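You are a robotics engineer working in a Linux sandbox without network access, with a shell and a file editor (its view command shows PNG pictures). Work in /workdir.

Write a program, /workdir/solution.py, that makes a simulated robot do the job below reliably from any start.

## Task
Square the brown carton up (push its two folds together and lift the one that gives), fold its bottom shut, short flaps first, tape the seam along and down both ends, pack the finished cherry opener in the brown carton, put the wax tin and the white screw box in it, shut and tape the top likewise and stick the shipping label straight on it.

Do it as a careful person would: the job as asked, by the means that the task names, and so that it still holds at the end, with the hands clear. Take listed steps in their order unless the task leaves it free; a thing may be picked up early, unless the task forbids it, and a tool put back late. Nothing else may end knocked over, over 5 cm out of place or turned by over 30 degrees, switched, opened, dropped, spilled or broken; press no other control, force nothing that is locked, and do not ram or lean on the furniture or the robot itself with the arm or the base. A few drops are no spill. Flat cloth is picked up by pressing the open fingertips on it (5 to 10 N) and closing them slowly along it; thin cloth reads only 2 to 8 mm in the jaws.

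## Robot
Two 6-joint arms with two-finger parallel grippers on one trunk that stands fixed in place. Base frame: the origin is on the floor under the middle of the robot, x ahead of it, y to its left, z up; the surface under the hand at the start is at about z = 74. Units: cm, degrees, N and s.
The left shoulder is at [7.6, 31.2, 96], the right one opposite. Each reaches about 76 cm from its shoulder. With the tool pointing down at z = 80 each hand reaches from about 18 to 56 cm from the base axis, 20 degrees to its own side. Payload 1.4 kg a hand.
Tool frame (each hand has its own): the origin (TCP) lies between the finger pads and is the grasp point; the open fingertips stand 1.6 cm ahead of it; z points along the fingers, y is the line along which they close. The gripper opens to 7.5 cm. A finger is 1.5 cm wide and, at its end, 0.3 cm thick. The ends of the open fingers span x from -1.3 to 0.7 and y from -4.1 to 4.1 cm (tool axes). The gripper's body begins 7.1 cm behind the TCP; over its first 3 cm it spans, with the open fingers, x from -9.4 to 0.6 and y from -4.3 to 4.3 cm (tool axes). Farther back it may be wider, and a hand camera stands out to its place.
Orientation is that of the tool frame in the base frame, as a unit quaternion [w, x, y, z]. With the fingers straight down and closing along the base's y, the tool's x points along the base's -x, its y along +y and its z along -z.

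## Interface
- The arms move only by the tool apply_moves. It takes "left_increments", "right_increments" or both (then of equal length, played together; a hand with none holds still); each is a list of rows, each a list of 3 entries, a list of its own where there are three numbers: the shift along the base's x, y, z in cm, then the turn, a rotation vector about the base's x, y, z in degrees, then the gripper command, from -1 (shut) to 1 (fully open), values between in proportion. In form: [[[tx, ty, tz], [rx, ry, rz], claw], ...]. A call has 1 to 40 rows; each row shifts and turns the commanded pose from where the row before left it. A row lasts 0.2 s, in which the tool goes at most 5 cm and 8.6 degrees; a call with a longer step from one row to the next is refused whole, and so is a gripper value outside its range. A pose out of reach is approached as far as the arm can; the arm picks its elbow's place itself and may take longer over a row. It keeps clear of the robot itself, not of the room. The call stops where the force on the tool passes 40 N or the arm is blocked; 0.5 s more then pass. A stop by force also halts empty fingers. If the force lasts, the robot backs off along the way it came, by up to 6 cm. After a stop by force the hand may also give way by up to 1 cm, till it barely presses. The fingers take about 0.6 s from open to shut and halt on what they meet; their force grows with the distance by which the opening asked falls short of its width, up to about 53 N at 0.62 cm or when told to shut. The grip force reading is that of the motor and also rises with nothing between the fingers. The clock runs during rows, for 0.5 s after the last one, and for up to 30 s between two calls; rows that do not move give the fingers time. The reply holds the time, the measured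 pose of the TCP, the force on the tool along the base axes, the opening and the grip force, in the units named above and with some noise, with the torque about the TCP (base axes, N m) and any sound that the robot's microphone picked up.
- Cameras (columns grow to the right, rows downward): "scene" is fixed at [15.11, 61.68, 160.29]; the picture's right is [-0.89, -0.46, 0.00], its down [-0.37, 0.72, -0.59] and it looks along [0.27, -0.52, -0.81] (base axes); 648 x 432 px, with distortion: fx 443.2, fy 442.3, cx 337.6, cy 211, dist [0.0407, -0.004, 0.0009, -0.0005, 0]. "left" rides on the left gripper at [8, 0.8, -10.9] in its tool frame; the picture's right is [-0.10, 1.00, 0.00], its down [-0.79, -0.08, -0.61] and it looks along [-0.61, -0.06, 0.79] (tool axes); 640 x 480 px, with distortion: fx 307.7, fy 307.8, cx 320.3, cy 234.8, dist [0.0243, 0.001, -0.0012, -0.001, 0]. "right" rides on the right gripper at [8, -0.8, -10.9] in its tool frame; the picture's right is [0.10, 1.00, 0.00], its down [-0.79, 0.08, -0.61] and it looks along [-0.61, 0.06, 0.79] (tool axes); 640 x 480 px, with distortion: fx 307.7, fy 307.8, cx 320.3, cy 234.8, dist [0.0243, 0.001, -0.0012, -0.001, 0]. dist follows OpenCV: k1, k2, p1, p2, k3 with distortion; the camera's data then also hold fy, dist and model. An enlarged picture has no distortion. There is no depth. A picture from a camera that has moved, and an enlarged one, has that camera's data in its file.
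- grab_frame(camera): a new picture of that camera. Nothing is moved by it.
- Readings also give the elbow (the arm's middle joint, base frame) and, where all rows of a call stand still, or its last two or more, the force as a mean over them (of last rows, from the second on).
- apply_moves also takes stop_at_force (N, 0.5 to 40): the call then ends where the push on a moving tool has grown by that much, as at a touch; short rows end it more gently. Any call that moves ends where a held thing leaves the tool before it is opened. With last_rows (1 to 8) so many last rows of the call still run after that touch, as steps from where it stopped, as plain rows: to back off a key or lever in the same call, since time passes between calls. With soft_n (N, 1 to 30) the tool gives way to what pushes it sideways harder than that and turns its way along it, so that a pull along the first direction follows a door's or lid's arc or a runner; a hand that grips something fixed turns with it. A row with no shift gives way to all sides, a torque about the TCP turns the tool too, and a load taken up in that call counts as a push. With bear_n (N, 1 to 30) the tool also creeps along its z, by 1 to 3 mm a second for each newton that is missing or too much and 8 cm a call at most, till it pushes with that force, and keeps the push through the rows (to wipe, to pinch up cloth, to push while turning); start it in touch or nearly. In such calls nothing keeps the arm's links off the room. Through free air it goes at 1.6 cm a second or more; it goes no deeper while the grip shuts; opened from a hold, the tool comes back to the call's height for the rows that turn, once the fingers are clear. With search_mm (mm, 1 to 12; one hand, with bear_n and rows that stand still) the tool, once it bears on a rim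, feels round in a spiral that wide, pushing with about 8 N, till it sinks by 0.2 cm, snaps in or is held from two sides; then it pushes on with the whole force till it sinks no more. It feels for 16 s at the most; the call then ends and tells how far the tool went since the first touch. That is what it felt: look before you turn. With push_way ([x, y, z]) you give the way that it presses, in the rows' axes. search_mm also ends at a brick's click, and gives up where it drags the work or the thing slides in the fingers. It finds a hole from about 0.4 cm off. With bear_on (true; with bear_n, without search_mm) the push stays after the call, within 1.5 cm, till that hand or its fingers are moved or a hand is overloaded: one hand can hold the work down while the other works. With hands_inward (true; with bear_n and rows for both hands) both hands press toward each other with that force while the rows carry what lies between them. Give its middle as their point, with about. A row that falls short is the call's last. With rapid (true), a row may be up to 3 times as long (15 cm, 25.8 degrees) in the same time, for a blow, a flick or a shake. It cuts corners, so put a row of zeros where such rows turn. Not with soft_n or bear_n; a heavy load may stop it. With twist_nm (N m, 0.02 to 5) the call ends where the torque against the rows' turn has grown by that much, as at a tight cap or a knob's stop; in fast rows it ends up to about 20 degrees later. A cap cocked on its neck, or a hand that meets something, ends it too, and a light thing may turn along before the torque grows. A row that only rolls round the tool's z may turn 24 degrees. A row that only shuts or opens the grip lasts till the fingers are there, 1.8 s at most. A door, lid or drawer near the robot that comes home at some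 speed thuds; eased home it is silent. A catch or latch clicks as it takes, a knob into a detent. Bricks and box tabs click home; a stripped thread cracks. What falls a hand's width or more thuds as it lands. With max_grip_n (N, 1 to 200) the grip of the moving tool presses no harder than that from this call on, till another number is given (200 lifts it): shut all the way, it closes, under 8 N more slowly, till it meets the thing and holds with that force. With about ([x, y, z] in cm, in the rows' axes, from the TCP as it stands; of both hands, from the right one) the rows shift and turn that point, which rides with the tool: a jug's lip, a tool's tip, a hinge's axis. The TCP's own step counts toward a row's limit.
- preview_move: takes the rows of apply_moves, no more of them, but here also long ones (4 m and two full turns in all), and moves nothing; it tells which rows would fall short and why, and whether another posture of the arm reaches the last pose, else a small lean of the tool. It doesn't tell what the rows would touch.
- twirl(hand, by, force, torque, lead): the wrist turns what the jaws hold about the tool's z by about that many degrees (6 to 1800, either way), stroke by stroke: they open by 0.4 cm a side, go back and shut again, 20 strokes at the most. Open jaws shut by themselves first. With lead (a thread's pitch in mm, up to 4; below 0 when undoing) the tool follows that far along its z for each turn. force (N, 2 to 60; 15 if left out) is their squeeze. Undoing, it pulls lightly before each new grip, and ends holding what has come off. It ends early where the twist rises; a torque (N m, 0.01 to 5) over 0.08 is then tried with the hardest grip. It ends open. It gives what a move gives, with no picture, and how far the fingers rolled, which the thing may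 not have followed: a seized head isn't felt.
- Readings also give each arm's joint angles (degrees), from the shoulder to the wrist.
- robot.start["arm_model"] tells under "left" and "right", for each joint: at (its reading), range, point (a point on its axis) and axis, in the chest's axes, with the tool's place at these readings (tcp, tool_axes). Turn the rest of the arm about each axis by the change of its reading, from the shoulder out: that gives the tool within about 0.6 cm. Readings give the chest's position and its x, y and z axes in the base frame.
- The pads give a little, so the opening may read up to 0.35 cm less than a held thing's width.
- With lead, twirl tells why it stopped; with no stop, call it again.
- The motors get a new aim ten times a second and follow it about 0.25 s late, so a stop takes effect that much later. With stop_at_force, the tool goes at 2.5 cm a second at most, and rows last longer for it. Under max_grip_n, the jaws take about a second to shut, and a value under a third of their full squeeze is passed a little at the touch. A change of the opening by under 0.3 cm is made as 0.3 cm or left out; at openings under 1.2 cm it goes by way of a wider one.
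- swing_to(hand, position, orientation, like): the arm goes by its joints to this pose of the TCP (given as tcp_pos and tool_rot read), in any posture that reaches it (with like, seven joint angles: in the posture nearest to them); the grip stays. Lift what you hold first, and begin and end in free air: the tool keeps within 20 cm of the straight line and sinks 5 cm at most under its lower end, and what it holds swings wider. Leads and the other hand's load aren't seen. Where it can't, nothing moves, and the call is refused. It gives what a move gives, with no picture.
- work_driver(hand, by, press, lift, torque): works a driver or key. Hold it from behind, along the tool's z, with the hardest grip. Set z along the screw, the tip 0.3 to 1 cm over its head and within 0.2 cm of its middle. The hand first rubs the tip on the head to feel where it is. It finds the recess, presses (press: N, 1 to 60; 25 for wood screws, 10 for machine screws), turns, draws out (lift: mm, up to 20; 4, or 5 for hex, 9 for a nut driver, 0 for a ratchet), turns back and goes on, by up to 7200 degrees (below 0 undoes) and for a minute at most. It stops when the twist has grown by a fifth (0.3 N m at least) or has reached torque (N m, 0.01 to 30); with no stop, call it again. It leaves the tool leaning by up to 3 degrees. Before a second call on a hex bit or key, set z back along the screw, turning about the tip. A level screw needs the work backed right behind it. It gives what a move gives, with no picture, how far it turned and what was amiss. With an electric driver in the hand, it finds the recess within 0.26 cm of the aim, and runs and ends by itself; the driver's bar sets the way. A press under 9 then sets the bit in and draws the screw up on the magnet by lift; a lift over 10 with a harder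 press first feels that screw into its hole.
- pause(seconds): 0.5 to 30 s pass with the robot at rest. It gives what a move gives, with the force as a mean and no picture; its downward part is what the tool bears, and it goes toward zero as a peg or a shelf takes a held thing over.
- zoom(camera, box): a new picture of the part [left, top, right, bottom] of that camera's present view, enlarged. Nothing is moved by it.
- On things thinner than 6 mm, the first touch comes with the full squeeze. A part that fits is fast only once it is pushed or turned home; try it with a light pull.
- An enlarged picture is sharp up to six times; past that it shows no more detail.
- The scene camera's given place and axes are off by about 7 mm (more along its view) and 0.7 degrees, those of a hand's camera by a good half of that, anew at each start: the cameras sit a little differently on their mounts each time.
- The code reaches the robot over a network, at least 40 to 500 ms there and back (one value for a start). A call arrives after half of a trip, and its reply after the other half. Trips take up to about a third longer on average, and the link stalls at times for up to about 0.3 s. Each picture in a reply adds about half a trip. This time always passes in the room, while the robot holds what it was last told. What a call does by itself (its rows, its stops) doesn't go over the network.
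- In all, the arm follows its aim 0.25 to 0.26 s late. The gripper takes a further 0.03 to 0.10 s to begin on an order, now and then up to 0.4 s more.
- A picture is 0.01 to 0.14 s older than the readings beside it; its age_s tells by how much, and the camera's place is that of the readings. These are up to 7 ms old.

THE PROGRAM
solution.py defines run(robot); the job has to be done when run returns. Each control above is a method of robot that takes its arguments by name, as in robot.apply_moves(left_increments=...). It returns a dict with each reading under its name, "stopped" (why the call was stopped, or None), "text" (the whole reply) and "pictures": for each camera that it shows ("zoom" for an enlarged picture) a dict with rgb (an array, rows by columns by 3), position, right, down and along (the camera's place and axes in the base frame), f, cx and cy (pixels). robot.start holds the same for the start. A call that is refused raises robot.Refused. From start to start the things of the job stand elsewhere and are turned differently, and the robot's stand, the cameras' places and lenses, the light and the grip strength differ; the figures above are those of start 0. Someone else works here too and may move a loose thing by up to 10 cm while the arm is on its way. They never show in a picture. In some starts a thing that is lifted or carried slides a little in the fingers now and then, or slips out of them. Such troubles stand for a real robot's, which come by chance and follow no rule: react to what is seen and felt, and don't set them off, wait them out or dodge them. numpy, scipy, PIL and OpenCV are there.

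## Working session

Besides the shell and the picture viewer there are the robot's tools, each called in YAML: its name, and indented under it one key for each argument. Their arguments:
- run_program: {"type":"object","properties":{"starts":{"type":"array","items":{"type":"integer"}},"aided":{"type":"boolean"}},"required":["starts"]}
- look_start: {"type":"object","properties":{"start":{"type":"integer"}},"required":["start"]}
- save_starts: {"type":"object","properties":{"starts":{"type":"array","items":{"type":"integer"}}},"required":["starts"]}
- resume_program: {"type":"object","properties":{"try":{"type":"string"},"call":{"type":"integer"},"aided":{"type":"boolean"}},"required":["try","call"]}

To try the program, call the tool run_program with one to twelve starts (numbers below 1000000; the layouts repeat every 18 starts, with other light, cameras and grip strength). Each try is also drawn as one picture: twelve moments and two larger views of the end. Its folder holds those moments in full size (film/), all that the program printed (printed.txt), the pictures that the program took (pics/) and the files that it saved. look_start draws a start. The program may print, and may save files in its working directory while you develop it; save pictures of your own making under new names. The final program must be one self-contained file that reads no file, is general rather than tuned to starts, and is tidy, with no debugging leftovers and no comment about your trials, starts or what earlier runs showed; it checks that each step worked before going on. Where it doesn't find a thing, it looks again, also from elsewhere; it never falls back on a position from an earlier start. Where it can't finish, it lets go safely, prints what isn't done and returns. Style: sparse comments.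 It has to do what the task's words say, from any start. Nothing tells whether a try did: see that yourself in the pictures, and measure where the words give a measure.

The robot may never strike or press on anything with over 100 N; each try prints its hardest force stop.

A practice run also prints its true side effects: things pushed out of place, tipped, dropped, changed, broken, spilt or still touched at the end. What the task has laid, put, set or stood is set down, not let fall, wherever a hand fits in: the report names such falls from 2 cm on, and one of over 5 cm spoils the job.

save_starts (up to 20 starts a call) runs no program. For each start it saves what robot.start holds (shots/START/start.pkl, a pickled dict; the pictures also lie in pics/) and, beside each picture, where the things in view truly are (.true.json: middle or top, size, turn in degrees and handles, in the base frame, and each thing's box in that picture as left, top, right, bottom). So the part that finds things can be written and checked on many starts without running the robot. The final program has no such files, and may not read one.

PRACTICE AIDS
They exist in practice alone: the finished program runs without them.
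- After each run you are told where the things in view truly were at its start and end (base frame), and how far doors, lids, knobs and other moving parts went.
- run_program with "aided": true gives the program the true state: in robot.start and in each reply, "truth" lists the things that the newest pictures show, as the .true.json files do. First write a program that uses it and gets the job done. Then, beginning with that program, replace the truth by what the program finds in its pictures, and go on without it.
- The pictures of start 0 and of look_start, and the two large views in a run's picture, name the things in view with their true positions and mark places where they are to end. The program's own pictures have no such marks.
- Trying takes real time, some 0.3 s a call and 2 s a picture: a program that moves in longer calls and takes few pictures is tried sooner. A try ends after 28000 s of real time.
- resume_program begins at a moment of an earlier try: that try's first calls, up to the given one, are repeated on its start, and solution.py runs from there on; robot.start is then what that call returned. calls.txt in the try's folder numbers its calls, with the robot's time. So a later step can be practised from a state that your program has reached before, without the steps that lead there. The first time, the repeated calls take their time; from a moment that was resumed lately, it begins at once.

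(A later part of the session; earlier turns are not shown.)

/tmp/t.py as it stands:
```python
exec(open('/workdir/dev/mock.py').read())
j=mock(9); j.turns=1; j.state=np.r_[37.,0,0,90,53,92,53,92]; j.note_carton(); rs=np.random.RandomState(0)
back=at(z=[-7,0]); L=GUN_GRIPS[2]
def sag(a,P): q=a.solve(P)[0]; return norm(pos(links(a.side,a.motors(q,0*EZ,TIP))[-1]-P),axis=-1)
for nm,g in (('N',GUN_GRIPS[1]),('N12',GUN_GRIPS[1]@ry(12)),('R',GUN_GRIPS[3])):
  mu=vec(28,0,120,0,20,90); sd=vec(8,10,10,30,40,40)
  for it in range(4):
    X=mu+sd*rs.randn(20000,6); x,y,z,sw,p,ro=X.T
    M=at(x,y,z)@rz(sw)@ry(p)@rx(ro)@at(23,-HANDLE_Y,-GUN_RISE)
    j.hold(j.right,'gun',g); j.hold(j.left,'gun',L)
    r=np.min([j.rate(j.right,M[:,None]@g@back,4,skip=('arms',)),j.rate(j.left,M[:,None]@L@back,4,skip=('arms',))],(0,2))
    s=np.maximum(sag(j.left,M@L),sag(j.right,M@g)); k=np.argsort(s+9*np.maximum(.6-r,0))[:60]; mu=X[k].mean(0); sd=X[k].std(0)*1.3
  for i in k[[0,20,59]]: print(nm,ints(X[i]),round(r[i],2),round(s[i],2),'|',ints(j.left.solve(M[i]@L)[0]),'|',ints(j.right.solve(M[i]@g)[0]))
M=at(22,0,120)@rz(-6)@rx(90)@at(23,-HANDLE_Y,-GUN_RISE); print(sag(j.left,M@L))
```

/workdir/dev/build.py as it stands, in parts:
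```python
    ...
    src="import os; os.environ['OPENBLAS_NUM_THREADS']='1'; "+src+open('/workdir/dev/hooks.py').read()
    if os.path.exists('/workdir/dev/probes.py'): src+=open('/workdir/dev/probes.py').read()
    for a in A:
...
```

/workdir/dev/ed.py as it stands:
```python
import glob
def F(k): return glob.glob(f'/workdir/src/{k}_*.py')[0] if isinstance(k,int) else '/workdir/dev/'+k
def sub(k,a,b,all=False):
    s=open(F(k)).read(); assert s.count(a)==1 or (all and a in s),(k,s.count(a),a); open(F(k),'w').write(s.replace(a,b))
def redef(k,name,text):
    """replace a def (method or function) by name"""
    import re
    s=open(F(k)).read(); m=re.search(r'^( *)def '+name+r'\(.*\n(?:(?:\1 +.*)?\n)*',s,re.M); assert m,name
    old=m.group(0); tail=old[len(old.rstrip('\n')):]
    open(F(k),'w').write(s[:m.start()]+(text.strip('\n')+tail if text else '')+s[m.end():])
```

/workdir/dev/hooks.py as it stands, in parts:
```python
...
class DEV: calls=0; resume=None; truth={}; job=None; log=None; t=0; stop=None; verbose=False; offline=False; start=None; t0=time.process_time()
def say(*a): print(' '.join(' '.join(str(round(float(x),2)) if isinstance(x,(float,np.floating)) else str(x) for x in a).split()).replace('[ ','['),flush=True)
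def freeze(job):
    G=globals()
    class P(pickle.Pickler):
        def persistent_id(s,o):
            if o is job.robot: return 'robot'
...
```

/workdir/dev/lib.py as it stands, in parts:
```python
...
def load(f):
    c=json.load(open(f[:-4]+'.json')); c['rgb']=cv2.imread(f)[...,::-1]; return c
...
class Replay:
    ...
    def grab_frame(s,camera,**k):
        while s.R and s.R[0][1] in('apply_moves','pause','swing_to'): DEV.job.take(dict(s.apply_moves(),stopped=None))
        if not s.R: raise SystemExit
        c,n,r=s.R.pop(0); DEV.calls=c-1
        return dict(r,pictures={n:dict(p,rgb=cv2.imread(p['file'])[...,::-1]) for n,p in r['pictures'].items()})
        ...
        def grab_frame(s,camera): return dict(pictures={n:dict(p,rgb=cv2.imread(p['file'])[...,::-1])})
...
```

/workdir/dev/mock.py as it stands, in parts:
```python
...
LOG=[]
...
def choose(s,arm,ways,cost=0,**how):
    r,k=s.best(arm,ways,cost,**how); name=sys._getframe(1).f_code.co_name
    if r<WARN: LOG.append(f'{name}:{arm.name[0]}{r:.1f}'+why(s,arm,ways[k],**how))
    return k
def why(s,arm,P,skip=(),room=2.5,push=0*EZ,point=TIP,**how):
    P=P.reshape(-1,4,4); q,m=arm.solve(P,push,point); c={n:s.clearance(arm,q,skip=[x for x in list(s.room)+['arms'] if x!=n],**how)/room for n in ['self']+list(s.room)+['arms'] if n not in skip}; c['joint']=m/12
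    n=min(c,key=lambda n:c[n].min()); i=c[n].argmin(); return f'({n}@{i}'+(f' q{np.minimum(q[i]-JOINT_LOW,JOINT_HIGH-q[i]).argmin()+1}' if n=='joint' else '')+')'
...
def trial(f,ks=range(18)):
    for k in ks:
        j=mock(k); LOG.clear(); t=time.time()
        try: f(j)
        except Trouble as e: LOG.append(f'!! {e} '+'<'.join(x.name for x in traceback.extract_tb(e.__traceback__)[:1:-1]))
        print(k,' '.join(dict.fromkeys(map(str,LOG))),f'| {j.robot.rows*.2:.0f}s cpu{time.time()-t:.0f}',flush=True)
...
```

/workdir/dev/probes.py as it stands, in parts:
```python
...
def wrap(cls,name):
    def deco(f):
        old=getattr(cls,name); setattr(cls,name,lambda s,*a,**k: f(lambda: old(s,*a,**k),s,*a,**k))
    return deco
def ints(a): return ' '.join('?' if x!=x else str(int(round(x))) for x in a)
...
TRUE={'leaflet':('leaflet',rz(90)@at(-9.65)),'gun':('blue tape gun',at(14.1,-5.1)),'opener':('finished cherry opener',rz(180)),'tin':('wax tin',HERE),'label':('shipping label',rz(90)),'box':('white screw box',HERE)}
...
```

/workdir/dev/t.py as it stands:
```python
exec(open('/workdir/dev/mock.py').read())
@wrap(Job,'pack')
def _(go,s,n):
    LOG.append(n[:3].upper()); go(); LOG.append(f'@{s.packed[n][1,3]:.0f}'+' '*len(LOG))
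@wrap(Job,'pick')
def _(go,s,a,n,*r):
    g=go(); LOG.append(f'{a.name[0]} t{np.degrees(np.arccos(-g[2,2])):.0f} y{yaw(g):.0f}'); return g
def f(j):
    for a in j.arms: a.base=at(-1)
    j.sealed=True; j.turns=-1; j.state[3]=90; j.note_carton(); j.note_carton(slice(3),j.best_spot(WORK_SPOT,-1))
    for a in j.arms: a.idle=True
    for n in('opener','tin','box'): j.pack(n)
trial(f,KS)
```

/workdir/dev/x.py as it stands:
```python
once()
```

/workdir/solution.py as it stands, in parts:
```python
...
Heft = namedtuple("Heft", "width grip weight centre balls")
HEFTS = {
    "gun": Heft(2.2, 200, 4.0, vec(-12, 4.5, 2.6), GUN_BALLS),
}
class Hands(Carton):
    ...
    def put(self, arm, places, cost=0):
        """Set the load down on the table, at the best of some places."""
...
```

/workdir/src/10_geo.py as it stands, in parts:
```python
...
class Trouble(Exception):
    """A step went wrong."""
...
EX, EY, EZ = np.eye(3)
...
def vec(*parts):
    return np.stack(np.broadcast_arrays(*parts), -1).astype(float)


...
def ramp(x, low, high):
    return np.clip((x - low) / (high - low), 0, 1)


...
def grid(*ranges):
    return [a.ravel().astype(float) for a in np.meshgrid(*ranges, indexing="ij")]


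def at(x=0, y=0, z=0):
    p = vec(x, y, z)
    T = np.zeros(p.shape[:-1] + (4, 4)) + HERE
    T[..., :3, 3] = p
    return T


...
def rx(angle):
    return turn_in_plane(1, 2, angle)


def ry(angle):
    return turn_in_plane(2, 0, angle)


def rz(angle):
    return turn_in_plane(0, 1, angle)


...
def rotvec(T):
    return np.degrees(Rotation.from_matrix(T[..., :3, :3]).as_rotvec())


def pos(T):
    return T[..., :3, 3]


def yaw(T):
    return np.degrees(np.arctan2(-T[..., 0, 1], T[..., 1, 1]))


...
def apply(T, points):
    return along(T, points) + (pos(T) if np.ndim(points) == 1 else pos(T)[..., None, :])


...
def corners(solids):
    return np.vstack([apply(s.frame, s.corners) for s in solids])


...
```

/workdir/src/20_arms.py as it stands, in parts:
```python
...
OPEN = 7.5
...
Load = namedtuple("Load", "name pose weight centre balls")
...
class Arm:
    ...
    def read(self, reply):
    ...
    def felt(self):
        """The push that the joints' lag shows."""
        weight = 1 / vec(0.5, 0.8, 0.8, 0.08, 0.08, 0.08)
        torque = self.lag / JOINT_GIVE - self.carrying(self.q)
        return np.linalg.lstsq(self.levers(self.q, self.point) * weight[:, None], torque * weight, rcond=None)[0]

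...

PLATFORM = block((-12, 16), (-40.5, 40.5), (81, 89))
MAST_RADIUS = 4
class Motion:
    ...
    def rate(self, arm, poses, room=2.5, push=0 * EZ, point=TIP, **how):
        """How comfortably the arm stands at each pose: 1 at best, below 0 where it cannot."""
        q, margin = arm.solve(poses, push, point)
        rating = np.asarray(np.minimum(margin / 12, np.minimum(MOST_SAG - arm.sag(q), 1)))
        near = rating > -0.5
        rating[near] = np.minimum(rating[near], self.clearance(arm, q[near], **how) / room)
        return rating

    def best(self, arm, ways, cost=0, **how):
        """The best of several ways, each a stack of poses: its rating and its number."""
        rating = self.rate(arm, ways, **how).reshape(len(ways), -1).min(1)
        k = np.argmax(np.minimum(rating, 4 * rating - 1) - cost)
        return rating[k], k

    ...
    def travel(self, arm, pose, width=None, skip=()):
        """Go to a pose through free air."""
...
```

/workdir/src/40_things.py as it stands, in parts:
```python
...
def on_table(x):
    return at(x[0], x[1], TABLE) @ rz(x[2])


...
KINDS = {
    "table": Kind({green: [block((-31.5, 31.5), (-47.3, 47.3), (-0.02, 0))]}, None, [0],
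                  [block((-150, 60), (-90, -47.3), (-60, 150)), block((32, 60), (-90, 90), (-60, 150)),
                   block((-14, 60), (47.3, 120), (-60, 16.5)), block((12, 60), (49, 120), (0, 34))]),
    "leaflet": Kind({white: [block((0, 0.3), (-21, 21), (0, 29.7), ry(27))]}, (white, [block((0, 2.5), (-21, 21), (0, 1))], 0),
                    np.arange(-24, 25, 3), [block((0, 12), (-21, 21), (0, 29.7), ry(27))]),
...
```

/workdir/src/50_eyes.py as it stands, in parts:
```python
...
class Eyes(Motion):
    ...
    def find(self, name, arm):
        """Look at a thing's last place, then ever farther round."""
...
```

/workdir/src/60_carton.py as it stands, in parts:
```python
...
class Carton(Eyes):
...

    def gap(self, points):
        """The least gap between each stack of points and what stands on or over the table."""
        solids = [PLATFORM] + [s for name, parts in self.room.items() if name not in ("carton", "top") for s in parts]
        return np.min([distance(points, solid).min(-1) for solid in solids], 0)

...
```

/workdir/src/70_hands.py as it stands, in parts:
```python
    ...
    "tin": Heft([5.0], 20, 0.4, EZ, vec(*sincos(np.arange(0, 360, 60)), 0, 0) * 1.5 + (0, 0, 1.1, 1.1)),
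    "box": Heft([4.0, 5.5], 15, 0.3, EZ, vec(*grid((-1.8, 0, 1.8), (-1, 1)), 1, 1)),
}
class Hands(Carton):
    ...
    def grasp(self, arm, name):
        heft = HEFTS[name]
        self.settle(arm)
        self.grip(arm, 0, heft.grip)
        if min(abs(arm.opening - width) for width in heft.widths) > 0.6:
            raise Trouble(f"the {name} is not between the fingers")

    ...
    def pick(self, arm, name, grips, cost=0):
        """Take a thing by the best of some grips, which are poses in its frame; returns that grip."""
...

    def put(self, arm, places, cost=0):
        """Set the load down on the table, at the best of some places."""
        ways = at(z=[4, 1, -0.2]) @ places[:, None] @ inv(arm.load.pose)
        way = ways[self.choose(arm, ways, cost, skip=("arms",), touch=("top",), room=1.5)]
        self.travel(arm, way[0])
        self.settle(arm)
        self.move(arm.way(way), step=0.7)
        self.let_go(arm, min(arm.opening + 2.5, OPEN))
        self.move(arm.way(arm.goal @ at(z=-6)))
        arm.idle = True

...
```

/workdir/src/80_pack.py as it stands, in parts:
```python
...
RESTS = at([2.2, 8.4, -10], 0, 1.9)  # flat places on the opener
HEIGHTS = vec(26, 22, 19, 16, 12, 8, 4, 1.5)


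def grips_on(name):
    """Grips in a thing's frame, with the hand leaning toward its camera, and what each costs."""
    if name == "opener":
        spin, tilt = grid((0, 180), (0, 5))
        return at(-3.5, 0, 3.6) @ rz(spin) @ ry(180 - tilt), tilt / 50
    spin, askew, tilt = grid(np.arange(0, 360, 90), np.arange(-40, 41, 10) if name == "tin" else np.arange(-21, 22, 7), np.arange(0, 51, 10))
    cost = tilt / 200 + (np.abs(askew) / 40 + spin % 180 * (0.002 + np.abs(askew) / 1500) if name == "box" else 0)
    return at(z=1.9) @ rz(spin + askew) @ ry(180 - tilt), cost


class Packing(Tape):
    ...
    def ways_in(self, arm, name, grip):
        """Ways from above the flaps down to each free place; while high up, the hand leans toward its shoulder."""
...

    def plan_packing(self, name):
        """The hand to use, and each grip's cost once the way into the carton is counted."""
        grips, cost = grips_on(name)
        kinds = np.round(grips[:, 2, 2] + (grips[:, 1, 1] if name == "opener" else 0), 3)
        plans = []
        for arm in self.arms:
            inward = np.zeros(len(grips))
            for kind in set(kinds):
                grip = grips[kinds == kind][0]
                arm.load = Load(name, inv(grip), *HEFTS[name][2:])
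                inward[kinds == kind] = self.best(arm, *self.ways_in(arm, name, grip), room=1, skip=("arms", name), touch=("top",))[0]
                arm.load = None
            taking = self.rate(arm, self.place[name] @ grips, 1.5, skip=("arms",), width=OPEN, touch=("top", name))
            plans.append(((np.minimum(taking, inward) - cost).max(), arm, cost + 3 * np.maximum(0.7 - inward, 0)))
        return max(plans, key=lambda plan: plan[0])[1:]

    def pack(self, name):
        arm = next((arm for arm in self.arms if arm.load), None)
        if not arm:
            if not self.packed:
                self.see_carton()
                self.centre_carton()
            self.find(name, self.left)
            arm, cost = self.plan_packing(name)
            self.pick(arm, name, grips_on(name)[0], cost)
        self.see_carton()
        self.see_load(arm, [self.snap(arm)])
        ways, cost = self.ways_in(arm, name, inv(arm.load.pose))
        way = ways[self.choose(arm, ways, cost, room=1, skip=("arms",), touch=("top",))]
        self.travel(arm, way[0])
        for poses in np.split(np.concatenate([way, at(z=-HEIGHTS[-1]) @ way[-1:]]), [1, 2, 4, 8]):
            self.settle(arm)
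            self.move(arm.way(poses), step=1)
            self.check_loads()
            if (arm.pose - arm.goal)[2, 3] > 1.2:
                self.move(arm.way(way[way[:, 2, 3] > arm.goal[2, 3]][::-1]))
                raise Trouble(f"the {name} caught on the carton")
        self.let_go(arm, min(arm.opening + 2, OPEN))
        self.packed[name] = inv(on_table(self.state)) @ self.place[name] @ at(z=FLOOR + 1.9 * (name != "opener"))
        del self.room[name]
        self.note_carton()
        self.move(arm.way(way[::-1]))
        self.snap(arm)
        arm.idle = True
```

```bash
cd /workdir && cat > /tmp/e.py <<'E'
exec(open('/workdir/dev/ed.py').read())
redef(80,'grips_on','''
def grips_on(name):
    """Grips in a thing's frame, with the hand leaning toward its camera, and what each costs."""
    if name == "opener":
        spin, tilt = grid((0, 180), (0, -12, -24))
        return at(-3.5, 0, 3.6) @ rz(spin) @ ry(180 - tilt), np.abs(tilt) ** 0.5 / 5
    spin, askew, tilt, short = grid(np.arange(0, 360, 90), np.arange(-42, 43, 7), (0, 10, 20, 30, 40, 48, 54), (0, 1, 2))
    cost = (tilt / 80) ** 2 + (short * 2 if name == "tin" else short / 4 + (askew / 35) ** 2 + spin % 180 / 600)
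    return at(z=1.8 + 0.5 * ramp(tilt, 45, 54)) @ rz(spin + askew) @ at(-short) @ ry(180 - tilt), cost
''')
redef(80,'ways_in','''
    def way_in(self, arm, name, grip):
        """The best way from above the flaps down to a free place, and its rating. High up, the hand leans toward its shoulder."""
        if name == "opener":
            places = at(z=FLOOR) @ rz([90, -90])
        else:
            spots = pos(self.packed["opener"] @ RESTS)
            spots = [p for p in spots if all(norm(p - pos(T)) > 4 for other, T in self.packed.items() if other != "opener")]
            places = np.concatenate([at(*p) @ rz(vec(80, 90, 100, -80, -90, -100) - yaw(grip)) for p in spots])
        places, how = on_table(self.state) @ places, dict(room=1, skip=("arms", name), touch=("top",))
        below, k = self.best(arm, at(z=HEIGHTS[-3:]) @ places[:, None] @ grip, **how)
        pitch, slant, level = (a[:, None] for a in grid(np.arange(0, 25, 6), np.arange(0, 31, 6), (2, 6, 10)))
        share, middle = ramp(HEIGHTS, level, HEIGHTS[0]), at(*pos(places[k]))
        ways = at(z=HEIGHTS) @ middle @ rx(-arm.side * slant * share) @ ry(-pitch * share) @ inv(middle) @ places[k] @ grip
        above, k = self.best(arm, ways[:, :-2], (pitch + slant)[:, 0] / 300, **how)
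        return min(above, below + 0.7), ways[k]
''')
redef(80,'plan_packing','''
    def plan_packing(self, name):
        """How well a thing can be packed from where it lies, by which hand, and what each grip then costs."""
        grips, cost = grips_on(name)
        kinds = np.round(grips[:, 2, 2] + (grips[:, 1, 1] if name == "opener" else 0), 3)
        plans = []
        for arm in self.arms:
            inward = np.zeros(len(grips))
            for kind in set(kinds):
                grip = grips[kinds == kind][cost[kinds == kind].argmin()]
                arm.load = Load(name, inv(grip), *HEFTS[name][2:])
                inward[kinds == kind] = self.way_in(arm, name, grip)[0]
                arm.load = None
            taking = self.rate(arm, self.place[name] @ grips, 1.5, skip=("arms",), width=OPEN, touch=("top", name))
            total = cost + np.clip(0.6 - inward, 0, 1)
            plans.append(((np.minimum(taking, 4 * taking - 1) - total).max(), arm, total))
        return max(plans, key=lambda plan: plan[0])

    def take_up(self, name):
        """Pick a thing up for packing; one that lies awkwardly is first set down in a handier place."""
        self.find(name, self.left)
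        for tries in range(3):
            merit, arm, cost = self.plan_packing(name)
            self.pick(arm, name, grips_on(name)[0], cost)
            if merit > 0.25 or tries == 2:
                return arm
            places = at(*grid(*[np.arange(-12, 13, 2)] * 2)) @ self.place[name]
            self.put(arm, places, norm(pos(places)[:, :2] - HANDY_SPOT * (1, arm.side), axis=1) / 20, 3)
''')
sub(80,'''            self.find(name, self.left)
            arm, cost = self.plan_packing(name)
            self.pick(arm, name, grips_on(name)[0], cost)
''','''            arm = self.take_up(name)
''')
sub(80,'''        ways, cost = self.ways_in(arm, name, inv(arm.load.pose))
        way = ways[self.choose(arm, ways, cost, room=1, skip=("arms",), touch=("top",))]
''','''        rating, way = self.way_in(arm, name, inv(arm.load.pose))
        if rating < -0.5:
            raise Trouble(f"the {name} does not go in as it is held")
''')
sub(80,"HEIGHTS = vec","HANDY_SPOT = vec(42, 28)\nHEIGHTS = vec")
sub(70,"def put(self, arm, places, cost=0):","def put(self, arm, places, cost=0, room=1.5):")
sub(70,'touch=("top",), room=1.5)]\n        self.travel(arm, way[0])\n        self.settle','touch=("top",), room=room)]\n        self.travel(arm, way[0])\n        self.settle')
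sub(70,"if min(abs(arm.opening - width) for width in heft.widths) > 0.6:","if not heft.widths[0] - 0.6 < arm.opening < heft.widths[-1] + 0.6:")
sub(70,"Heft([4.0, 5.5]","Heft([4.0, 6.4]")
sub('t.py',"def f(j)","""@wrap(Job,'way_in')
def _(go,s,a,n,g):
    r,w=go()
    if sys._getframe(2).f_code.co_name=='pack': LOG.append(f'in{r:.1f} {ints(rotvec(w[0]@inv(w[-1]))[:2])}'+(why(s,a,w,room=1,skip=('arms',),touch=('top',)) if r<.5 else ''))
    return r,w
def f(j)""")
E
python3 /tmp/e.py; dev/both dev/t.py | tr -s ' ' | cut -c1-330
```

```text
0 OPE l t0 y0 in0.6 -30 0 @0 TIN l t40 y-104 in1.0 0 0 @-8 BOX l t48 y104 put:l0.5(top@2) l t30 y97 in1.0 -6 0 @-2 | 199s cpu4
1 OPE pick:l0.3(opener@1) l t24 y0 pick:l0.5(opener@1) l t12 y0 put:l0.5(self@0) in0.5 -30 -6(carton@7) @-0 TIN l t48 y-111 in1.0 0 0 @-8 BOX l t0 y69 in0.8 -6 -12 @10 | 223s cpu5
2 OPE l t0 y-0 in0.4 -30 0(carton@7) @-0 TIN l t30 y-7 in1.0 -12 0 @-8 BOX l t48 y69 put:l0.5(top@2) l t20 y7 @-2 | 198s cpu4
3 OPE l t0 y-0 in0.6 -30 0 @-0 TIN l t20 y-104 in1.0 -12 0 @-2 BOX l t0 y-173 in0.8 0 -18 @10 | 174s cpu4
4 OPE l t0 y0 in0.6 -30 0 @0 TIN l t30 y138 in1.0 -12 0 @-8 BOX l t48 y90 put:l0.5(top@2) pick:l0.3(carton@0) l t48 y76 in-0.2 0 0(carton@4) @-2 | 196s cpu4
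5 OPE l t0 y-0 in0.4 -30 0(carton@7) @-0 TIN l t48 y-42 in1.0 0 0 @-8 BOX pick:l0.1(joint@1 q3) l t54 y111 put:l0.1(top@2) l t30 y83 in1.0 -6 0 @-2 | 196s cpu4
6 OPE l t0 y-0 in0.4 -30 0(carton@7) @-0 TIN l t20 y-14 in1.0 -18 0 @-2 BOX l t48 y7 in1.0 0 0 @-8 | 170s cpu3
7 OPE l t0 y180 in-0.3 -30 0(carton@7) pack>l-0.0(joint@1 q6) settle>l-0.0(joint@0 q6) pack>l-0.6(joint@3 q6) !! the left hand cannot reach its way move<move<pack<<lambda><_<<lambda> | 76s cpu2
8 OPE pick:l0.5(opener@1) l t12 y0 l t0 y0 in0.5 -24 0(carton@7) @0 TIN l t40 y180 in1.0 0 0 @-8 BOX in0.8 -6 -12 @10 | 197s cpu4
9 OPE l t0 y0 in0.4 -30 0(carton@7) @-0 TIN l t20 y-14 in1.0 -18 0 @-2 BOX l t48 y180 in1.0 0 0 @-8 | 180s cpu3
10 OPE pick:l0.5(opener@1) l t12 y-0 in0.4 -30 -6(carton@7) @0 TIN l t0 y97 in0.3 -12 -6(carton@7) @10 BOX l t40 y7 in1.0 -6 0 @-8 | 209s cpu4
11 OPE l t0 y0 in0.4 -30 0(carton@7) @-0 TIN l t48 y-90 in1.0 0 0 @-8 BOX l t40 y-7 in0.2 0 0(carton@6) @-2 | 182s cpu3
12 OPE l t0 y0 in0.4 -30 0(carton@7) @-0 TIN l t30 y-159 in1.0 -12 0 @-8 BOX l t40 y90 in0.9 0 0 @-2 | 176s cpu3
13 OPE l t0 y0 in0.6 -30 0 @-0 TIN l t48 y-83 in1.0 0 0 @-8 BOX l t40 y7 l t20 y-7 in1.0 -18 0 @-2 | 204s cpu4
14 OPE l t0 y-0 in0.4 -30 0(carton@7) @-0 TIN l t20 y166 in1.0 -18 0 @-2 BOX l t48 y-173 in1.0 0 0 @-8 | 181s cpu3
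15 OPE l t0 y0 in0.4 -30 0(carton@7) @-0 TIN l t48 y-90 in1.0 0 0 @-8 BOX pick:l0.3(top@1) l t54 y76 put:l0.1(top@2) l t30 y0 in1.0 -6 0 @-2 | 196s cpu4
16 OPE l t0 y-0 in0.4 -30 0(carton@7) @-0 TIN l t40 y173 in1.0 0 0 @-8 BOX l t20 y-173 in1.0 -12 0 @-2 | 175s cpu3
17 OPE l t0 y0 in0.4 -30 0(carton@7) @0 TIN l t40 y-111 in1.0 0 0 @-8 BOX l t48 y-173 in0.5 0 0 @-2 | 185s cpu3
```

```bash
cd /workdir && cat > /tmp/e.py <<'E'
exec(open('/workdir/dev/ed.py').read())
sub(80,'''        if name == "opener":
            places = at(z=FLOOR) @ rz([90, -90])
        else:
            spots = pos(self.packed["opener"] @ RESTS)
            spots = [p for p in spots if all(norm(p - pos(T)) > 4 for other, T in self.packed.items() if other != "opener")]
            places = np.concatenate([at(*p) @ rz(vec(80, 90, 100, -80, -90, -100) - yaw(grip)) for p in spots])
        places, how = on_table(self.state) @ places, dict(room=1, skip=("arms", name), touch=("top",))
        below, k = self.best(arm, at(z=HEIGHTS[-3:])''','''        spots, askew = [FLOOR * EZ], vec(0)
        if name != "opener":
            taken = [pos(T) for other, T in self.packed.items() if other != "opener"]
            spots, askew = [p for p in pos(self.packed["opener"] @ RESTS) if all(norm(p - q) > 4 for q in taken)], vec(0, -10, 10)
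        places = on_table(self.state) @ np.concatenate([at(*p) @ rz(askew - 90 * arm.side - yaw(grip)) for p in spots])
        how = dict(room=1, skip=("arms", name), touch=("top",))
        below, k = self.best(arm, at(z=HEIGHTS[-2:])''')
redef(80,'take_up','''
    def rate_grips(self, arm, name, poses):
        return merit_of(self.rate(arm, poses, 1.5, skip=("arms", name), width=OPEN, touch=("top",)))

    def take_up(self, name):
        """Pick a thing up for packing; one that lies awkwardly is first set down in a handier place."""
        self.find(name, self.left)
        grips = grips_on(name)[0]
        for tries in range(3):
            merit, arm, cost = self.plan_packing(name)
            self.pick(arm, name, grips, cost)
            if merit > 0.25 or tries == 2:
                return arm
            x, y, spin = grid(np.arange(-15, 13, 3), np.arange(-12, 13, 3), (0, -25, 25))
            places, good = at(x, y) @ self.place[name] @ rz(spin), np.argsort(cost)[:60]
            merits = (self.rate_grips(arm, name, places[:, None] @ grips[good]) - cost[good]).max(1)
            tight = np.maximum(3 - self.gap(apply(places, corners(KINDS[name].bulk)), ()), 0)
            self.put(arm, places, tight + norm(vec(x, y, spin / 5), axis=1) / 80 - merits)
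''')
sub(80,'''            taking = self.rate(arm, self.place[name] @ grips, 1.5, skip=("arms",), width=OPEN, touch=("top", name))
''','')
sub(80,"(np.minimum(taking, 4 * taking - 1) - total).max()","(self.rate_grips(arm, name, self.place[name] @ grips) - total).max()")
sub(80,"HANDY_SPOT = vec(42, 28)\n","")
sub(20,"np.minimum(rating, 4 * rating - 1) - cost","merit_of(rating) - cost")
sub(20,"PLATFORM = block","def merit_of(rating):\n    return np.minimum(rating, 4 * rating - 1)\n\n\nPLATFORM = block")
sub(70,"def put(self, arm, places, cost=0, room=1.5):","def put(self, arm, places, cost=0):")
sub(70,'room=room)]','room=1.5)]')
sub(60,'def gap(self, points):','def gap(self, points, skip=("carton",)):')
sub(60,'if name not in ("carton", "top") for','if name not in ("top", *skip) for')
sub('t.py',"y{yaw(g):.0f}')","y{yaw(g):.0f} ({ints(pos(a.goal)[:2])})'+' '*len(LOG))")
sub('t.py',"if r<.5","if r<.35")
sub('t.py',"trial(f","WARN=.35;trial(f")
E
python3 /tmp/e.py; dev/both dev/t.py | tr -s ' ' | cut -c1-330
```

```text
0 OPE l t0 y0 (44 24) in0.6 -30 0 @0 TIN l t40 y-104 (68 18) in1.0 -6 0 @-8 BOX l t48 y104 (69 29) l t0 y0 (54 23) in0.8 0 -18 @10 | 201s cpu4
1 OPE pick:l0.3(opener@1) l t24 y0 (24 33) l t12 y-0 (26 28) l t0 y-0 (26 32) in0.6 -24 0 @-0 TIN l t48 y-111 (48 42) in1.0 0 0 @-8 BOX l t0 y69 (49 34) in0.8 -6 -12 @10 | 224s cpu6
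2 OPE l t0 y-0 (38 32) in0.4 -30 0 @-0 TIN l t30 y-7 (61 27) in1.0 -12 0 @-8 BOX l t48 y69 (71 36) l t0 y180 (57 31) in0.8 -6 -12 @10 | 204s cpu4
3 OPE l t0 y-0 (29 24) in0.6 -30 0 @-0 TIN l t20 y-104 (59 26) in1.0 -12 0 @-2 BOX l t0 y-173 (54 17) in0.8 0 -18 @10 | 174s cpu4
4 OPE l t0 y0 (30 24) in0.6 -30 0 @0 TIN l t30 y138 (63 22) in1.0 -12 0 @-8 BOX l t48 y90 (63 31) l t30 y90 (59 25) in1.0 -6 0 @-2 | 195s cpu4
5 OPE l t0 y-0 (40 42) in0.4 -30 0 @-0 TIN l t48 y-42 (69 30) in1.0 0 0 @-8 BOX pick:l0.1(joint@1 q3) l t54 y111 (75 39) put:l0.2(top@2) l t30 y180 (61 39) in0.9 -6 0 @-2 | 199s cpu4
6 OPE l t0 y-0 (34 38) in0.4 -30 0 @-0 TIN l t20 y-14 (57 32) in1.0 -18 0 @-2 BOX l t48 y7 (70 27) in1.0 0 0 @-8 | 170s cpu3
7 OPE l t0 y180 (45 32) l t0 y180 (41 29) l t0 y180 (40 29) in-0.6 -30 -6(carton@7) !! the opener does not go in as it is held pack<<lambda><_<<lambda> | 52s cpu2
8 OPE l t12 y0 (26 34) l t0 y-0 (28 32) in0.5 -24 0 @-0 TIN l t40 y180 (58 39) in1.0 0 0 @-8 BOX l t0 y0 (52 27) in0.8 -6 -12 @10 | 196s cpu4
9 OPE l t0 y0 (36 39) in0.4 -30 0 @-0 TIN l t20 y-14 (60 28) in1.0 -18 0 @-2 BOX l t48 y180 (69 40) in1.0 0 0 @-8 | 180s cpu3
10 OPE l t12 y-0 (28 22) in0.6 -30 -6 @-0 TIN l t0 y97 (50 25) in0.3 -12 -6(carton@7) @10 BOX l t40 y7 (63 28) in1.0 -6 0 @-8 | 173s cpu3
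11 OPE l t0 y0 (42 30) in0.4 -30 0 @-0 TIN l t48 y-90 (67 32) in1.0 0 0 @-8 BOX l t40 y-7 (65 17) in0.2 0 0(carton@6) @-2 | 182s cpu3
12 OPE l t0 y0 (30 34) in0.4 -30 0 @-0 TIN l t30 y-159 (61 24) in1.0 -12 0 @-8 BOX l t40 y90 (62 38) in0.9 0 0 @-2 | 176s cpu3
13 OPE l t0 y0 (36 24) in0.6 -30 0 @-0 TIN l t48 y-83 (59 30) in1.0 0 0 @-8 BOX l t40 y7 (58 2) l t20 y-0 (55 13) in1.0 -12 0 @-2 | 204s cpu4
14 OPE l t0 y-0 (37 31) in0.4 -30 0 @-0 TIN l t20 y166 (60 29) in1.0 -18 0 @-2 BOX l t48 y-173 (64 19) in1.0 0 0 @-8 | 181s cpu3
15 OPE l t0 y0 (41 42) in0.4 -30 0 @-0 TIN l t48 y-90 (69 33) in1.0 0 0 @-8 BOX pick:l0.3(top@1) l t54 y76 (73 41) put:l0.2(top@2) l t20 y-0 (58 38) in1.0 -12 0 @-2 | 196s cpu4
16 OPE l t0 y-0 (34 37) in0.4 -30 0 @-0 TIN l t40 y173 (68 38) in1.0 0 0 @-8 BOX l t20 y-173 (57 31) in1.0 -12 0 @-2 | 175s cpu3
17 OPE l t0 y0 (36 29) in0.4 -30 0 @0 TIN l t40 y-111 (59 36) in1.0 0 0 @-8 BOX l t48 y-173 (69 25) in0.7 0 0 @-2 | 185s cpu3
```

```bash
cd /workdir && cat > /tmp/e.py <<'E'
exec(open('/workdir/dev/ed.py').read())
sub(80,"return min(above, below + 0.7), ways[k]",'return above if name == "opener" else min(above, below + 0.5), ways[k]')
open(F('probes.py'),'a').write('''
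def inside(s,n):
    s.robot.grab_frame(camera='scene'); t=DEV.truth.get(TRUE[n][0])
    return (f"{apply(inv(on_table(s.state))@s.G,vec(*t['centre']))} yaw {t['yaw']-s.state[2]:.0f} tilt {t['tilt']} age {DEV.calls-t['call']}" if t and hasattr(s,'G') else '')
@wrap(Job,'pick')
def _(go,s,a,n,*r):
    g=go(); say(f' #{DEV.calls} picked {n} {a.name[0]} t{np.degrees(np.arccos(-g[2,2])):.0f} y{yaw(g):.0f} w{a.opening}',ints(a.felt()),pos(a.pose-a.goal)); return g
@wrap(Job,'pack')
def _(go,s,n): go(); say(f' #{DEV.calls} packed',pos(s.packed[n]),inside(s,n) if DEV.truth else '')
''')
E
python3 /tmp/e.py; python3 dev/build.py x.py from=71:14:7 stop=10
```

```text
resume 071_start14 call 326
1825 lines
```

resume_program:
  try: "071_start14"
  call: 326
  aided: true

```text
start 14: the program ran to its end; ended at 623 s after 6 calls; force stops 0; side effects: none; picture: runs/076_start14/film.png
truly, at the start (base frame, cm): brown carton middle [35.8, 0.5, 74.2], turned -96.0 degrees; finished cherry opener middle [40.0, 30.8, 76.0], turned 174.0 degrees; brown carton inside top [30.3, 1.1, 82.6], turned -96.0 degrees; wax tin middle [60.0, 28.8, 75.1], turned -141.0 degrees; white screw box middle [63.5, 18.6, 75.0], turned 111.0 degrees; shipping label middle [63.3, -39.1, 81.5], turned -77.0 degrees; brown carton back wall middle [34.0, -15.9, 75.1], turned to 178.0 degrees (shut 90.0, open 0.0); brown carton back bottom flap middle [23.8, -14.8, 75.1], turned to 0.0 degrees (shut 90.0, open 0.0); brown carton front bottom flap middle [25.6, 1.6, 74.2], turned to 0.0 degrees (shut 90.0, open 0.0); brown carton back top flap middle [44.1, -17.0, 75.1], turned to 0.0 degrees (shut 90.0, open 0.0); brown carton left wall middle [36.5, 7.2, 74.9], turned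 to 2.0 degrees (shut 90.0, open 0.0); brown carton front top flap middle [46.0, -0.6, 74.2], turned to 0.0 degrees (shut 90.0, open 0.0); brown carton left bottom flap middle [26.7, 8.3, 74.9], turned to 0.0 degrees (shut 90.0, open 0.0); brown carton left top flap middle [46.3, 6.1, 74.9], turned to 0.0 degrees (shut 90.0, open 0.0); wax rag middle [53.5, 59.3, 90.1], its own corners [[42.7, 69.8, 90.1], [42.8, 49.1, 90.1], [63.7, 49.1, 90.1], [63.6, 69.9, 90.1]], 100% lying open; blue tape gun middle [40.4, -42.6, 76.9], turned 10.0 degrees
truly, at the end (base frame, cm): brown carton middle [26.1, 2.8, 88.4], turned -92.0 degrees; finished cherry opener middle [40.0, 30.8, 76.0], turned 174.0 degrees; brown carton inside top [34.6, 2.6, 93.9], turned -92.0 degrees; wax tin middle [60.0, 28.8, 75.1], turned -141.0 degrees; white screw box middle [63.5, 18.6, 75.0], turned 111.0 degrees; shipping label middle [63.4, -39.1, 81.5], turned -77.0 degrees; brown carton right bottom flap middle [34.3, -8.5, 93.6], turned to 96.2 degrees (shut 90.0, open 0.0); brown carton right wall middle [34.2, -12.7, 88.4], turned to 89.3 degrees (shut 90.0, open 0.0); brown carton back bottom flap middle [38.8, 2.3, 94.4], turned to 90.5 degrees (shut 90.0, open 0.0); brown carton front bottom flap middle [30.3, 2.7, 94.4], turned to 90.5 degrees (shut 90.0, open 0.0); brown carton back wall middle [43.0, 2.2, 88.4], turned to 90.7 degrees (shut 90.0, open 0.0); brown carton right top flap middle [34.1, -12.6, 78.5], turned to 0.6 degrees (shut 90.0, open 0.0); brown carton left bottom flap middle [34.8, 13.5, 93.6], turned to 96.3 degrees (shut 90.0, open 0.0); blue tape gun middle [44.5, -36.4, 78.9], turned -168.0 degrees; brown carton back top flap middle [43.0, 2.2, 78.1], turned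 to 0.3 degrees (shut 90.0, open 0.0); brown carton front top flap middle [26.2, 2.8, 78.1], turned to 1.4 degrees (shut 90.0, open 0.0)
truly, parts that move: brown carton back wall turns from 90 (shut) to 0 (open) degrees: 178 at the start, 90.6 to 178 on the way, 90.7 at the end; brown carton back bottom flap turns from 90 (shut) to 0 (open) degrees: 0 at the start, 0 to 90.6 on the way, 90.5 at the end; brown carton front bottom flap turns from 90 (shut) to 0 (open) degrees: 0 at the start, 0 to 90.6 on the way, 90.5 at the end; brown carton back top flap turns from 90 (shut) to 0 (open) degrees: 0 at the start, 0 to 3.4 on the way, 0.3 at the end; brown carton left wall turns from 90 (shut) to 0 (open) degrees: 2 at the start, 2 to 89.4 on the way, 89.3 at the end; brown carton front top flap turns from 90 (shut) to 0 (open) degrees: 0 at the start, -1.6 to 1.5 on the way, 1.4 at the end; brown carton left bottom flap turns from 90 (shut) to 0 (open) degrees: 0 at the start, 0 to 96.9 on the way, 96.3 at the end; brown carton left top flap turns from 90 (shut) to 0 (open) degrees: 0 at the start, 0 to 0 on the way, 0 at the end
```

```bash
cd /workdir && dev/pr
```

```text
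--- 076_start14
== 7 pack the opener #326 t616 cpu0
#327 REACH travel<look<see_carton<<lambda>
#327 !! a pose was out of reach travel<look<see_carton<pack
#328 REACH move<back_off<<lambda><_
```

```bash
cd /workdir && dev/pr 71 '^==' 10; wc -l runs/071_start14/calls.txt; sed -n '1,3p;165,172p;325,328p' runs/071_start14/calls.txt | cut -c1-100; dev/pr 75 '^==' 10; for r in 72 73 74 75; do head -3 runs/0${r}_start14/calls.txt | tail -1 | cut -c1-80; done; cat dev/pr
```

```text
--- 071_start14
== 5 tape the bottom #166 t306 cpu0
== 6 turn the carton upright #292 t541 cpu7
== 7 pack the opener #326 t630 cpu14
== 8 put the tin in #326 t630 cpu14
== 9 put the screw box in #326 t630 cpu14
== 10 fold the top's short flaps #326 t630 cpu14
== 11 fold the top's long flaps #352 t685 cpu16
473 runs/071_start14/calls.txt
1 2.4 s apply_moves
2 4.8 s apply_moves
3 7.9 s apply_moves
165 306.4 s apply_moves
166 306.5 s grab_frame
167 307.8 s apply_moves
168 307.9 s grab_frame
169 312.5 s apply_moves
170 312.6 s grab_frame
171 314.6 s apply_moves
172 314.7 s grab_frame
325 630.2 s apply_moves
326 630.3 s grab_frame
327 631.7 s apply_moves
328 631.8 s grab_frame
--- 075_start14
== 11 fold the top's long flaps #352 t686 cpu0
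== 12 tape the top #380 t750 cpu3
== end #516 t1010 cpu12
3 7.9 s apply_moves
3 7.9 s apply_moves
3 7.9 s apply_moves
3 7.9 s apply_moves
#!/bin/bash
# pr [run] [grep pattern] : printed output of the newest (or given) run
cd /workdir/runs; r=${1:-$(ls | tail -1 | cut -c1-3)}; [ "$r" = "-" ] && r=$(ls | tail -1 | cut -c1-3)
for d in $(ls -d $(printf %03d $((10#$r)))_* | sort -V); do echo "--- $d"; grep -v '^\s*$' $d/printed.txt | grep -E -- "${2:-.}" | tail -${3:-400} | cut -c1-220; done
```

```bash
cd /workdir && wc -l runs/076_start14/calls.txt; paste runs/071_start14/calls.txt runs/076_start14/calls.txt | awk '{d=$2-$6; if ((d-p)>0.5||(p-d)>0.5) print; p=d}' | head -20; paste runs/071_start14/calls.txt runs/075_start14/calls.txt | awk '{d=$2-$6; if ((d-p)>0.5||(p-d)>0.5) print; p=d}' | head -3; ls runs/076_start14 runs/076_start14/film
```

```text
332 runs/076_start14/calls.txt
306 576.6 s apply_moves	306 574.7 s apply_moves
313 595.9 s apply_moves	313 593.5 s apply_moves
317 606.7 s apply_moves	317 601.6 s apply_moves
321 618.8 s apply_moves	321 610.1 s apply_moves
323 626.4 s apply_moves	323 614.2 s apply_moves
325 630.2 s apply_moves	325 616.5 s apply_moves
328 631.8 s grab_frame	328 618.3 s apply_moves
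330 634.0 s grab_frame	330 620.7 s swing_to
331 637.6 s apply_moves	331 622.3 s apply_moves
332 645.8 s apply_moves	332 623.1 s swing_to
333 645.9 s grab_frame	
335 646.9 s apply_moves	
336 651.2 s apply_moves	
337 654.7 s apply_moves	
339 658.4 s apply_moves	
341 661.8 s apply_moves	
342 665.1 s apply_moves	
345 670.2 s apply_moves	
346 676.8 s pause	
347 680.1 s apply_moves	
361 695.2 s apply_moves	361 699.0 s apply_moves
362 699.8 s apply_moves	362 709.6 s pause
363 710.3 s pause	363 711.0 s apply_moves
runs/076_start14:
calls.txt
film
film.png
pics
printed.txt
rec.pkl
solution.py
step07.pkl

runs/076_start14/film:
00_306s.png
01_324s.png
02_344s.png
03_386s.png
04_408s.png
05_430s.png
06_454s.png
07_479s.png
08_508s.png
09_566s.png
10_597s.png
11_623s.png
```

View /workdir/runs/076_start14/film.png

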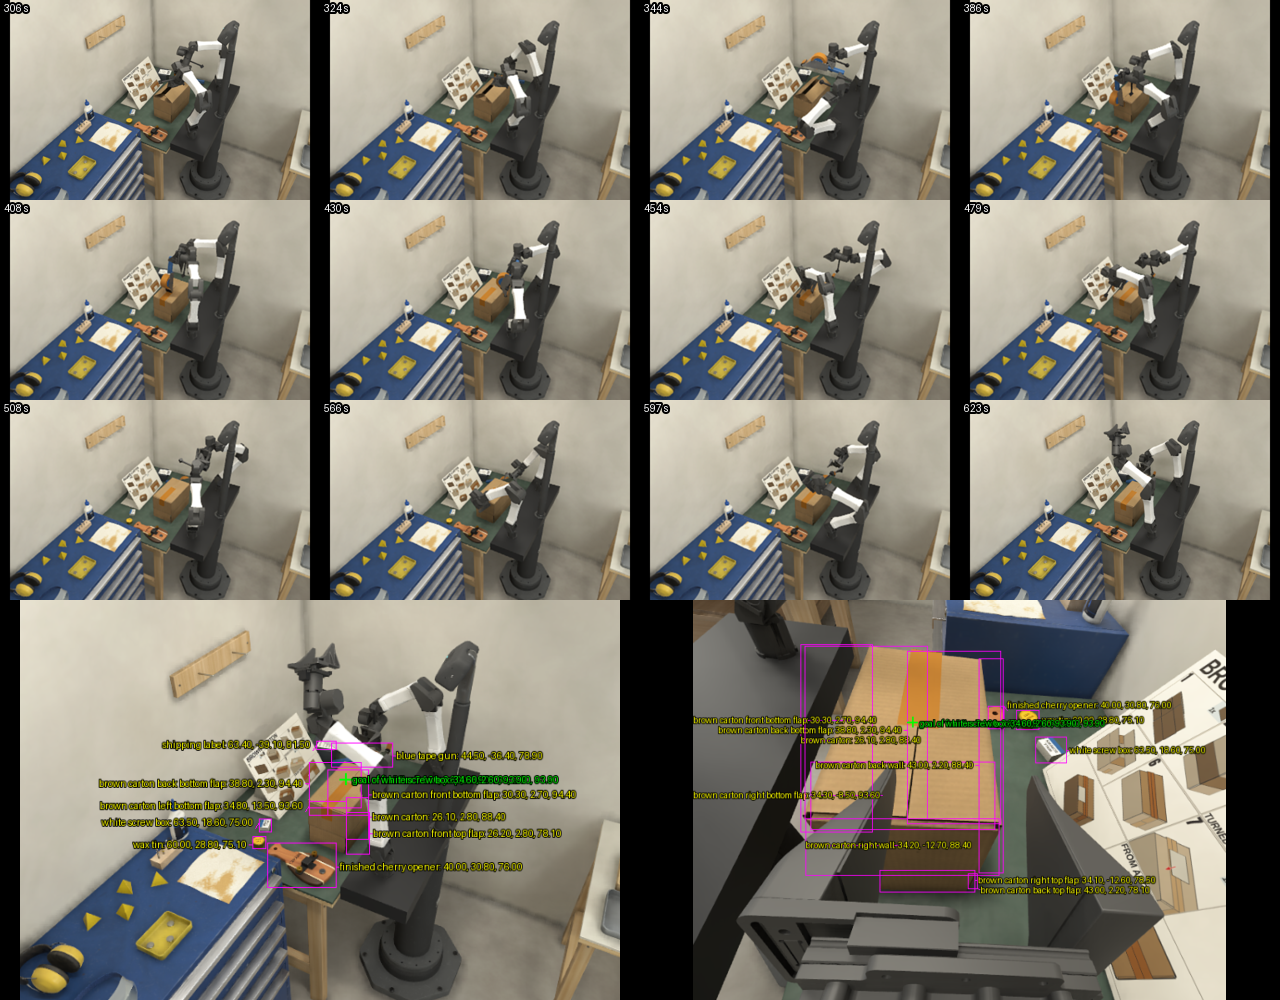

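```bash
cd /workdir && paste runs/071_start14/calls.txt runs/076_start14/calls.txt | awk '{d=$2-$6; if ((d-p)>0.15||(p-d)>0.15) print; p=d}' | head -8;  paste runs/071_start14/calls.txt runs/072_start14/calls.txt | awk '{d=$2-$6; if ((d-p)>0.15||(p-d)>0.15) print; p=d}' | head -4; dev/pr 71 '#2[0-9][0-9]' 30 | head -14; sed -n '226,242p' runs/071_start14/calls.txt | tr '\n' ';'
```

```text
260 492.4 s apply_moves	260 492.4 s apply_moves
278 518.9 s apply_moves	278 518.8 s apply_moves
306 576.6 s apply_moves	306 574.7 s apply_moves
311 590.9 s apply_moves	311 589.4 s apply_moves
313 595.9 s apply_moves	313 593.5 s apply_moves
317 606.7 s apply_moves	317 601.6 s apply_moves
321 618.8 s apply_moves	321 610.1 s apply_moves
322 620.0 s apply_moves	322 611.0 s apply_moves
187 348.8 s apply_moves	187 348.5 s apply_moves
188 349.9 s apply_moves	188 349.8 s apply_moves
206 382.8 s apply_moves	206 382.7 s apply_moves
228 427.2 s apply_moves	228 427.0 s apply_moves
--- 071_start14
#220 snap move<lay_strip<<lambda><_
#220 strip left RRRRRRRRR
#223 load l [-0.1 -0.5 -0.4] [-0. -3.2 1.7] m0.74 roller [-15.8 6.1 6.1] e [0.7 -0.3 0.2]
#233 see k1 [37.8 -0.5 -1.4] 89 90 90 90 90 d [0.5 -0.1 0.5] m1.00/1 | e [0.8 -0. 0.6] 89 91 97 91 97 tilt 90
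#237 load r [-0.2 -0.1 -0.1] [0.6 -4.9 -0.4] m0.62 roller [0.1 -19. 4.4] e [0.7 -0.2 -0.1]
#259 snap move<lay_strip<<lambda><_
#259 strip right RRRRRRRRR
#262 load r [0.3 -0.4 -0.3] [0.1 -2.3 -0.2] m1.03 roller [-20.9 2.8 5.8] e [0.5 1.2 0. ]
#272 load l [-0.1 -0.2 -0.7] [0.3 -5.4 0.4] m0.72 roller [0.6 7. 24.3] e [0.7 -0.2 -0.2]
#292 see k1 [37.7 -0.4 -2.4] 90 90 90 90 90 d [-0.1 0.1 -1. ] m0.97/3 | e [0.4 0.1 -0.4] 89 91 97 91 97 tilt 90
#292 tape TTTTTTTTT TTTTTTTTT
== 6 turn the carton upright #292 t541 cpu7
#296 see k1 [37.7 -0.3 -2.7] 90 -2 0 1 -1 d [0. 0. -0.3] m0.93/1 | e [0.4 0.1 -0.7] 89 0 0 ? 0 tilt 90
226 425.0 s apply_moves;227 426.1 s apply_moves;228 427.2 s apply_moves;229 428.2 s apply_moves;230 429.8 s apply_moves;231 433.7 s apply_moves;232 437.4 s apply_moves;233 437.5 s grab_frame;234 439.7 s apply_moves;235 439.8 s grab_frame;236 441.3 s apply_moves;237 441.4 s grab_frame;238 443.9 s apply_moves;239 447.5 s apply_moves;240 449.5 s apply_moves;241 450.3 s apply_moves;242 451.1 s apply_moves;
```

resume_program:
  try: "071_start14"
  call: 325
  aided: true

```text
start 14: the program ran to its end; ended at 624 s after 6 calls; force stops 1, the hardest at 40 N; side effects: none; picture: runs/077_start14/film.png
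truly, at the start (base frame, cm): brown carton middle [35.8, 0.5, 74.2], turned -96.0 degrees; finished cherry opener middle [40.0, 30.8, 76.0], turned 174.0 degrees; brown carton inside top [30.3, 1.1, 82.6], turned -96.0 degrees; wax tin middle [60.0, 28.8, 75.1], turned -141.0 degrees; white screw box middle [63.5, 18.6, 75.0], turned 111.0 degrees; shipping label middle [63.3, -39.1, 81.5], turned -77.0 degrees; brown carton back wall middle [34.0, -15.9, 75.1], turned to 178.0 degrees (shut 90.0, open 0.0); brown carton back bottom flap middle [23.8, -14.8, 75.1], turned to 0.0 degrees (shut 90.0, open 0.0); brown carton front bottom flap middle [25.6, 1.6, 74.2], turned to 0.0 degrees (shut 90.0, open 0.0); brown carton back top flap middle [44.1, -17.0, 75.1], turned to 0.0 degrees (shut 90.0, open 0.0); brown carton left wall middle [36.5, 7.2, 74.9], turned to 2.0 degrees (shut 90.0, open 0.0); brown carton front top flap middle [46.0, -0.6, 74.2], turned to 0.0 degrees (shut 90.0, open 0.0); brown carton left bottom flap middle [26.7, 8.3, 74.9], turned to 0.0 degrees (shut 90.0, open 0.0); brown carton left top flap middle [46.3, 6.1, 74.9], turned to 0.0 degrees (shut 90.0, open 0.0); wax rag middle [53.5, 59.3, 90.1], its own corners [[42.7, 69.8, 90.1], [42.8, 49.1, 90.1], [63.7, 49.1, 90.1], [63.6, 69.9, 90.1]], 100% lying open; blue tape gun middle [40.4, -42.6, 76.9], turned 10.0 degrees
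truly, at the end (base frame, cm): brown carton middle [26.0, 2.2, 88.4], turned -93.0 degrees; finished cherry opener middle [40.0, 30.8, 76.0], turned 174.0 degrees; brown carton inside top [34.4, 1.8, 93.9], turned -93.0 degrees; wax tin middle [60.0, 28.8, 75.1], turned -141.0 degrees; white screw box middle [63.5, 18.6, 75.0], turned 111.0 degrees; shipping label middle [63.3, -39.1, 81.5], turned -77.0 degrees; brown carton right bottom flap middle [33.9, -9.3, 93.6], turned to 96.2 degrees (shut 90.0, open 0.0); brown carton right wall middle [33.6, -13.5, 88.4], turned to 89.3 degrees (shut 90.0, open 0.0); brown carton back bottom flap middle [38.7, 1.4, 94.4], turned to 90.5 degrees (shut 90.0, open 0.0); brown carton front bottom flap middle [30.2, 2.0, 94.4], turned to 90.6 degrees (shut 90.0, open 0.0); brown carton back wall middle [42.9, 1.1, 88.4], turned to 90.7 degrees (shut 90.0, open 0.0); brown carton right top flap middle [33.6, -13.4, 78.5], turned to 0.7 degrees (shut 90.0, open 0.0); blue tape gun middle [38.5, -29.5, 76.9], turned -156.0 degrees; brown carton left bottom flap middle [35.0, 12.7, 93.6], turned to 96.5 degrees (shut 90.0, open 0.0); brown carton back top flap middle [42.8, 1.1, 78.1], turned to 0.7 degrees (shut 90.0, open 0.0); brown carton front top flap middle [26.1, 2.2, 78.1], turned to 1.2 degrees (shut 90.0, open 0.0)
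truly, parts that move: brown carton back wall turns from 90 (shut) to 0 (open) degrees: 178 at the start, 90.6 to 178 on the way, 90.7 at the end; brown carton back bottom flap turns from 90 (shut) to 0 (open) degrees: 0 at the start, 0 to 90.6 on the way, 90.5 at the end; brown carton front bottom flap turns from 90 (shut) to 0 (open) degrees: 0 at the start, 0 to 90.6 on the way, 90.6 at the end; brown carton back top flap turns from 90 (shut) to 0 (open) degrees: 0 at the start, 0 to 3.4 on the way, 0.7 at the end; brown carton left wall turns from 90 (shut) to 0 (open) degrees: 2 at the start, 2 to 89.4 on the way, 89.3 at the end; brown carton front top flap turns from 90 (shut) to 0 (open) degrees: 0 at the start, -1.6 to 1.3 on the way, 1.2 at the end; brown carton left bottom flap turns from 90 (shut) to 0 (open) degrees: 0 at the start, 0 to 96.9 on the way, 96.5 at the end; brown carton left top flap turns from 90 (shut) to 0 (open) degrees: 0 at the start, 0 to 0 on the way, 0 at the end
```

```bash
cd /workdir && dev/pr
```

```text
--- 077_start14
== 7 pack the opener #326 t617 cpu0
#327 REACH travel<look<see_carton<<lambda>
#327 !! a pose was out of reach travel<look<see_carton<pack
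#328 REACH move<back_off<<lambda><_
```

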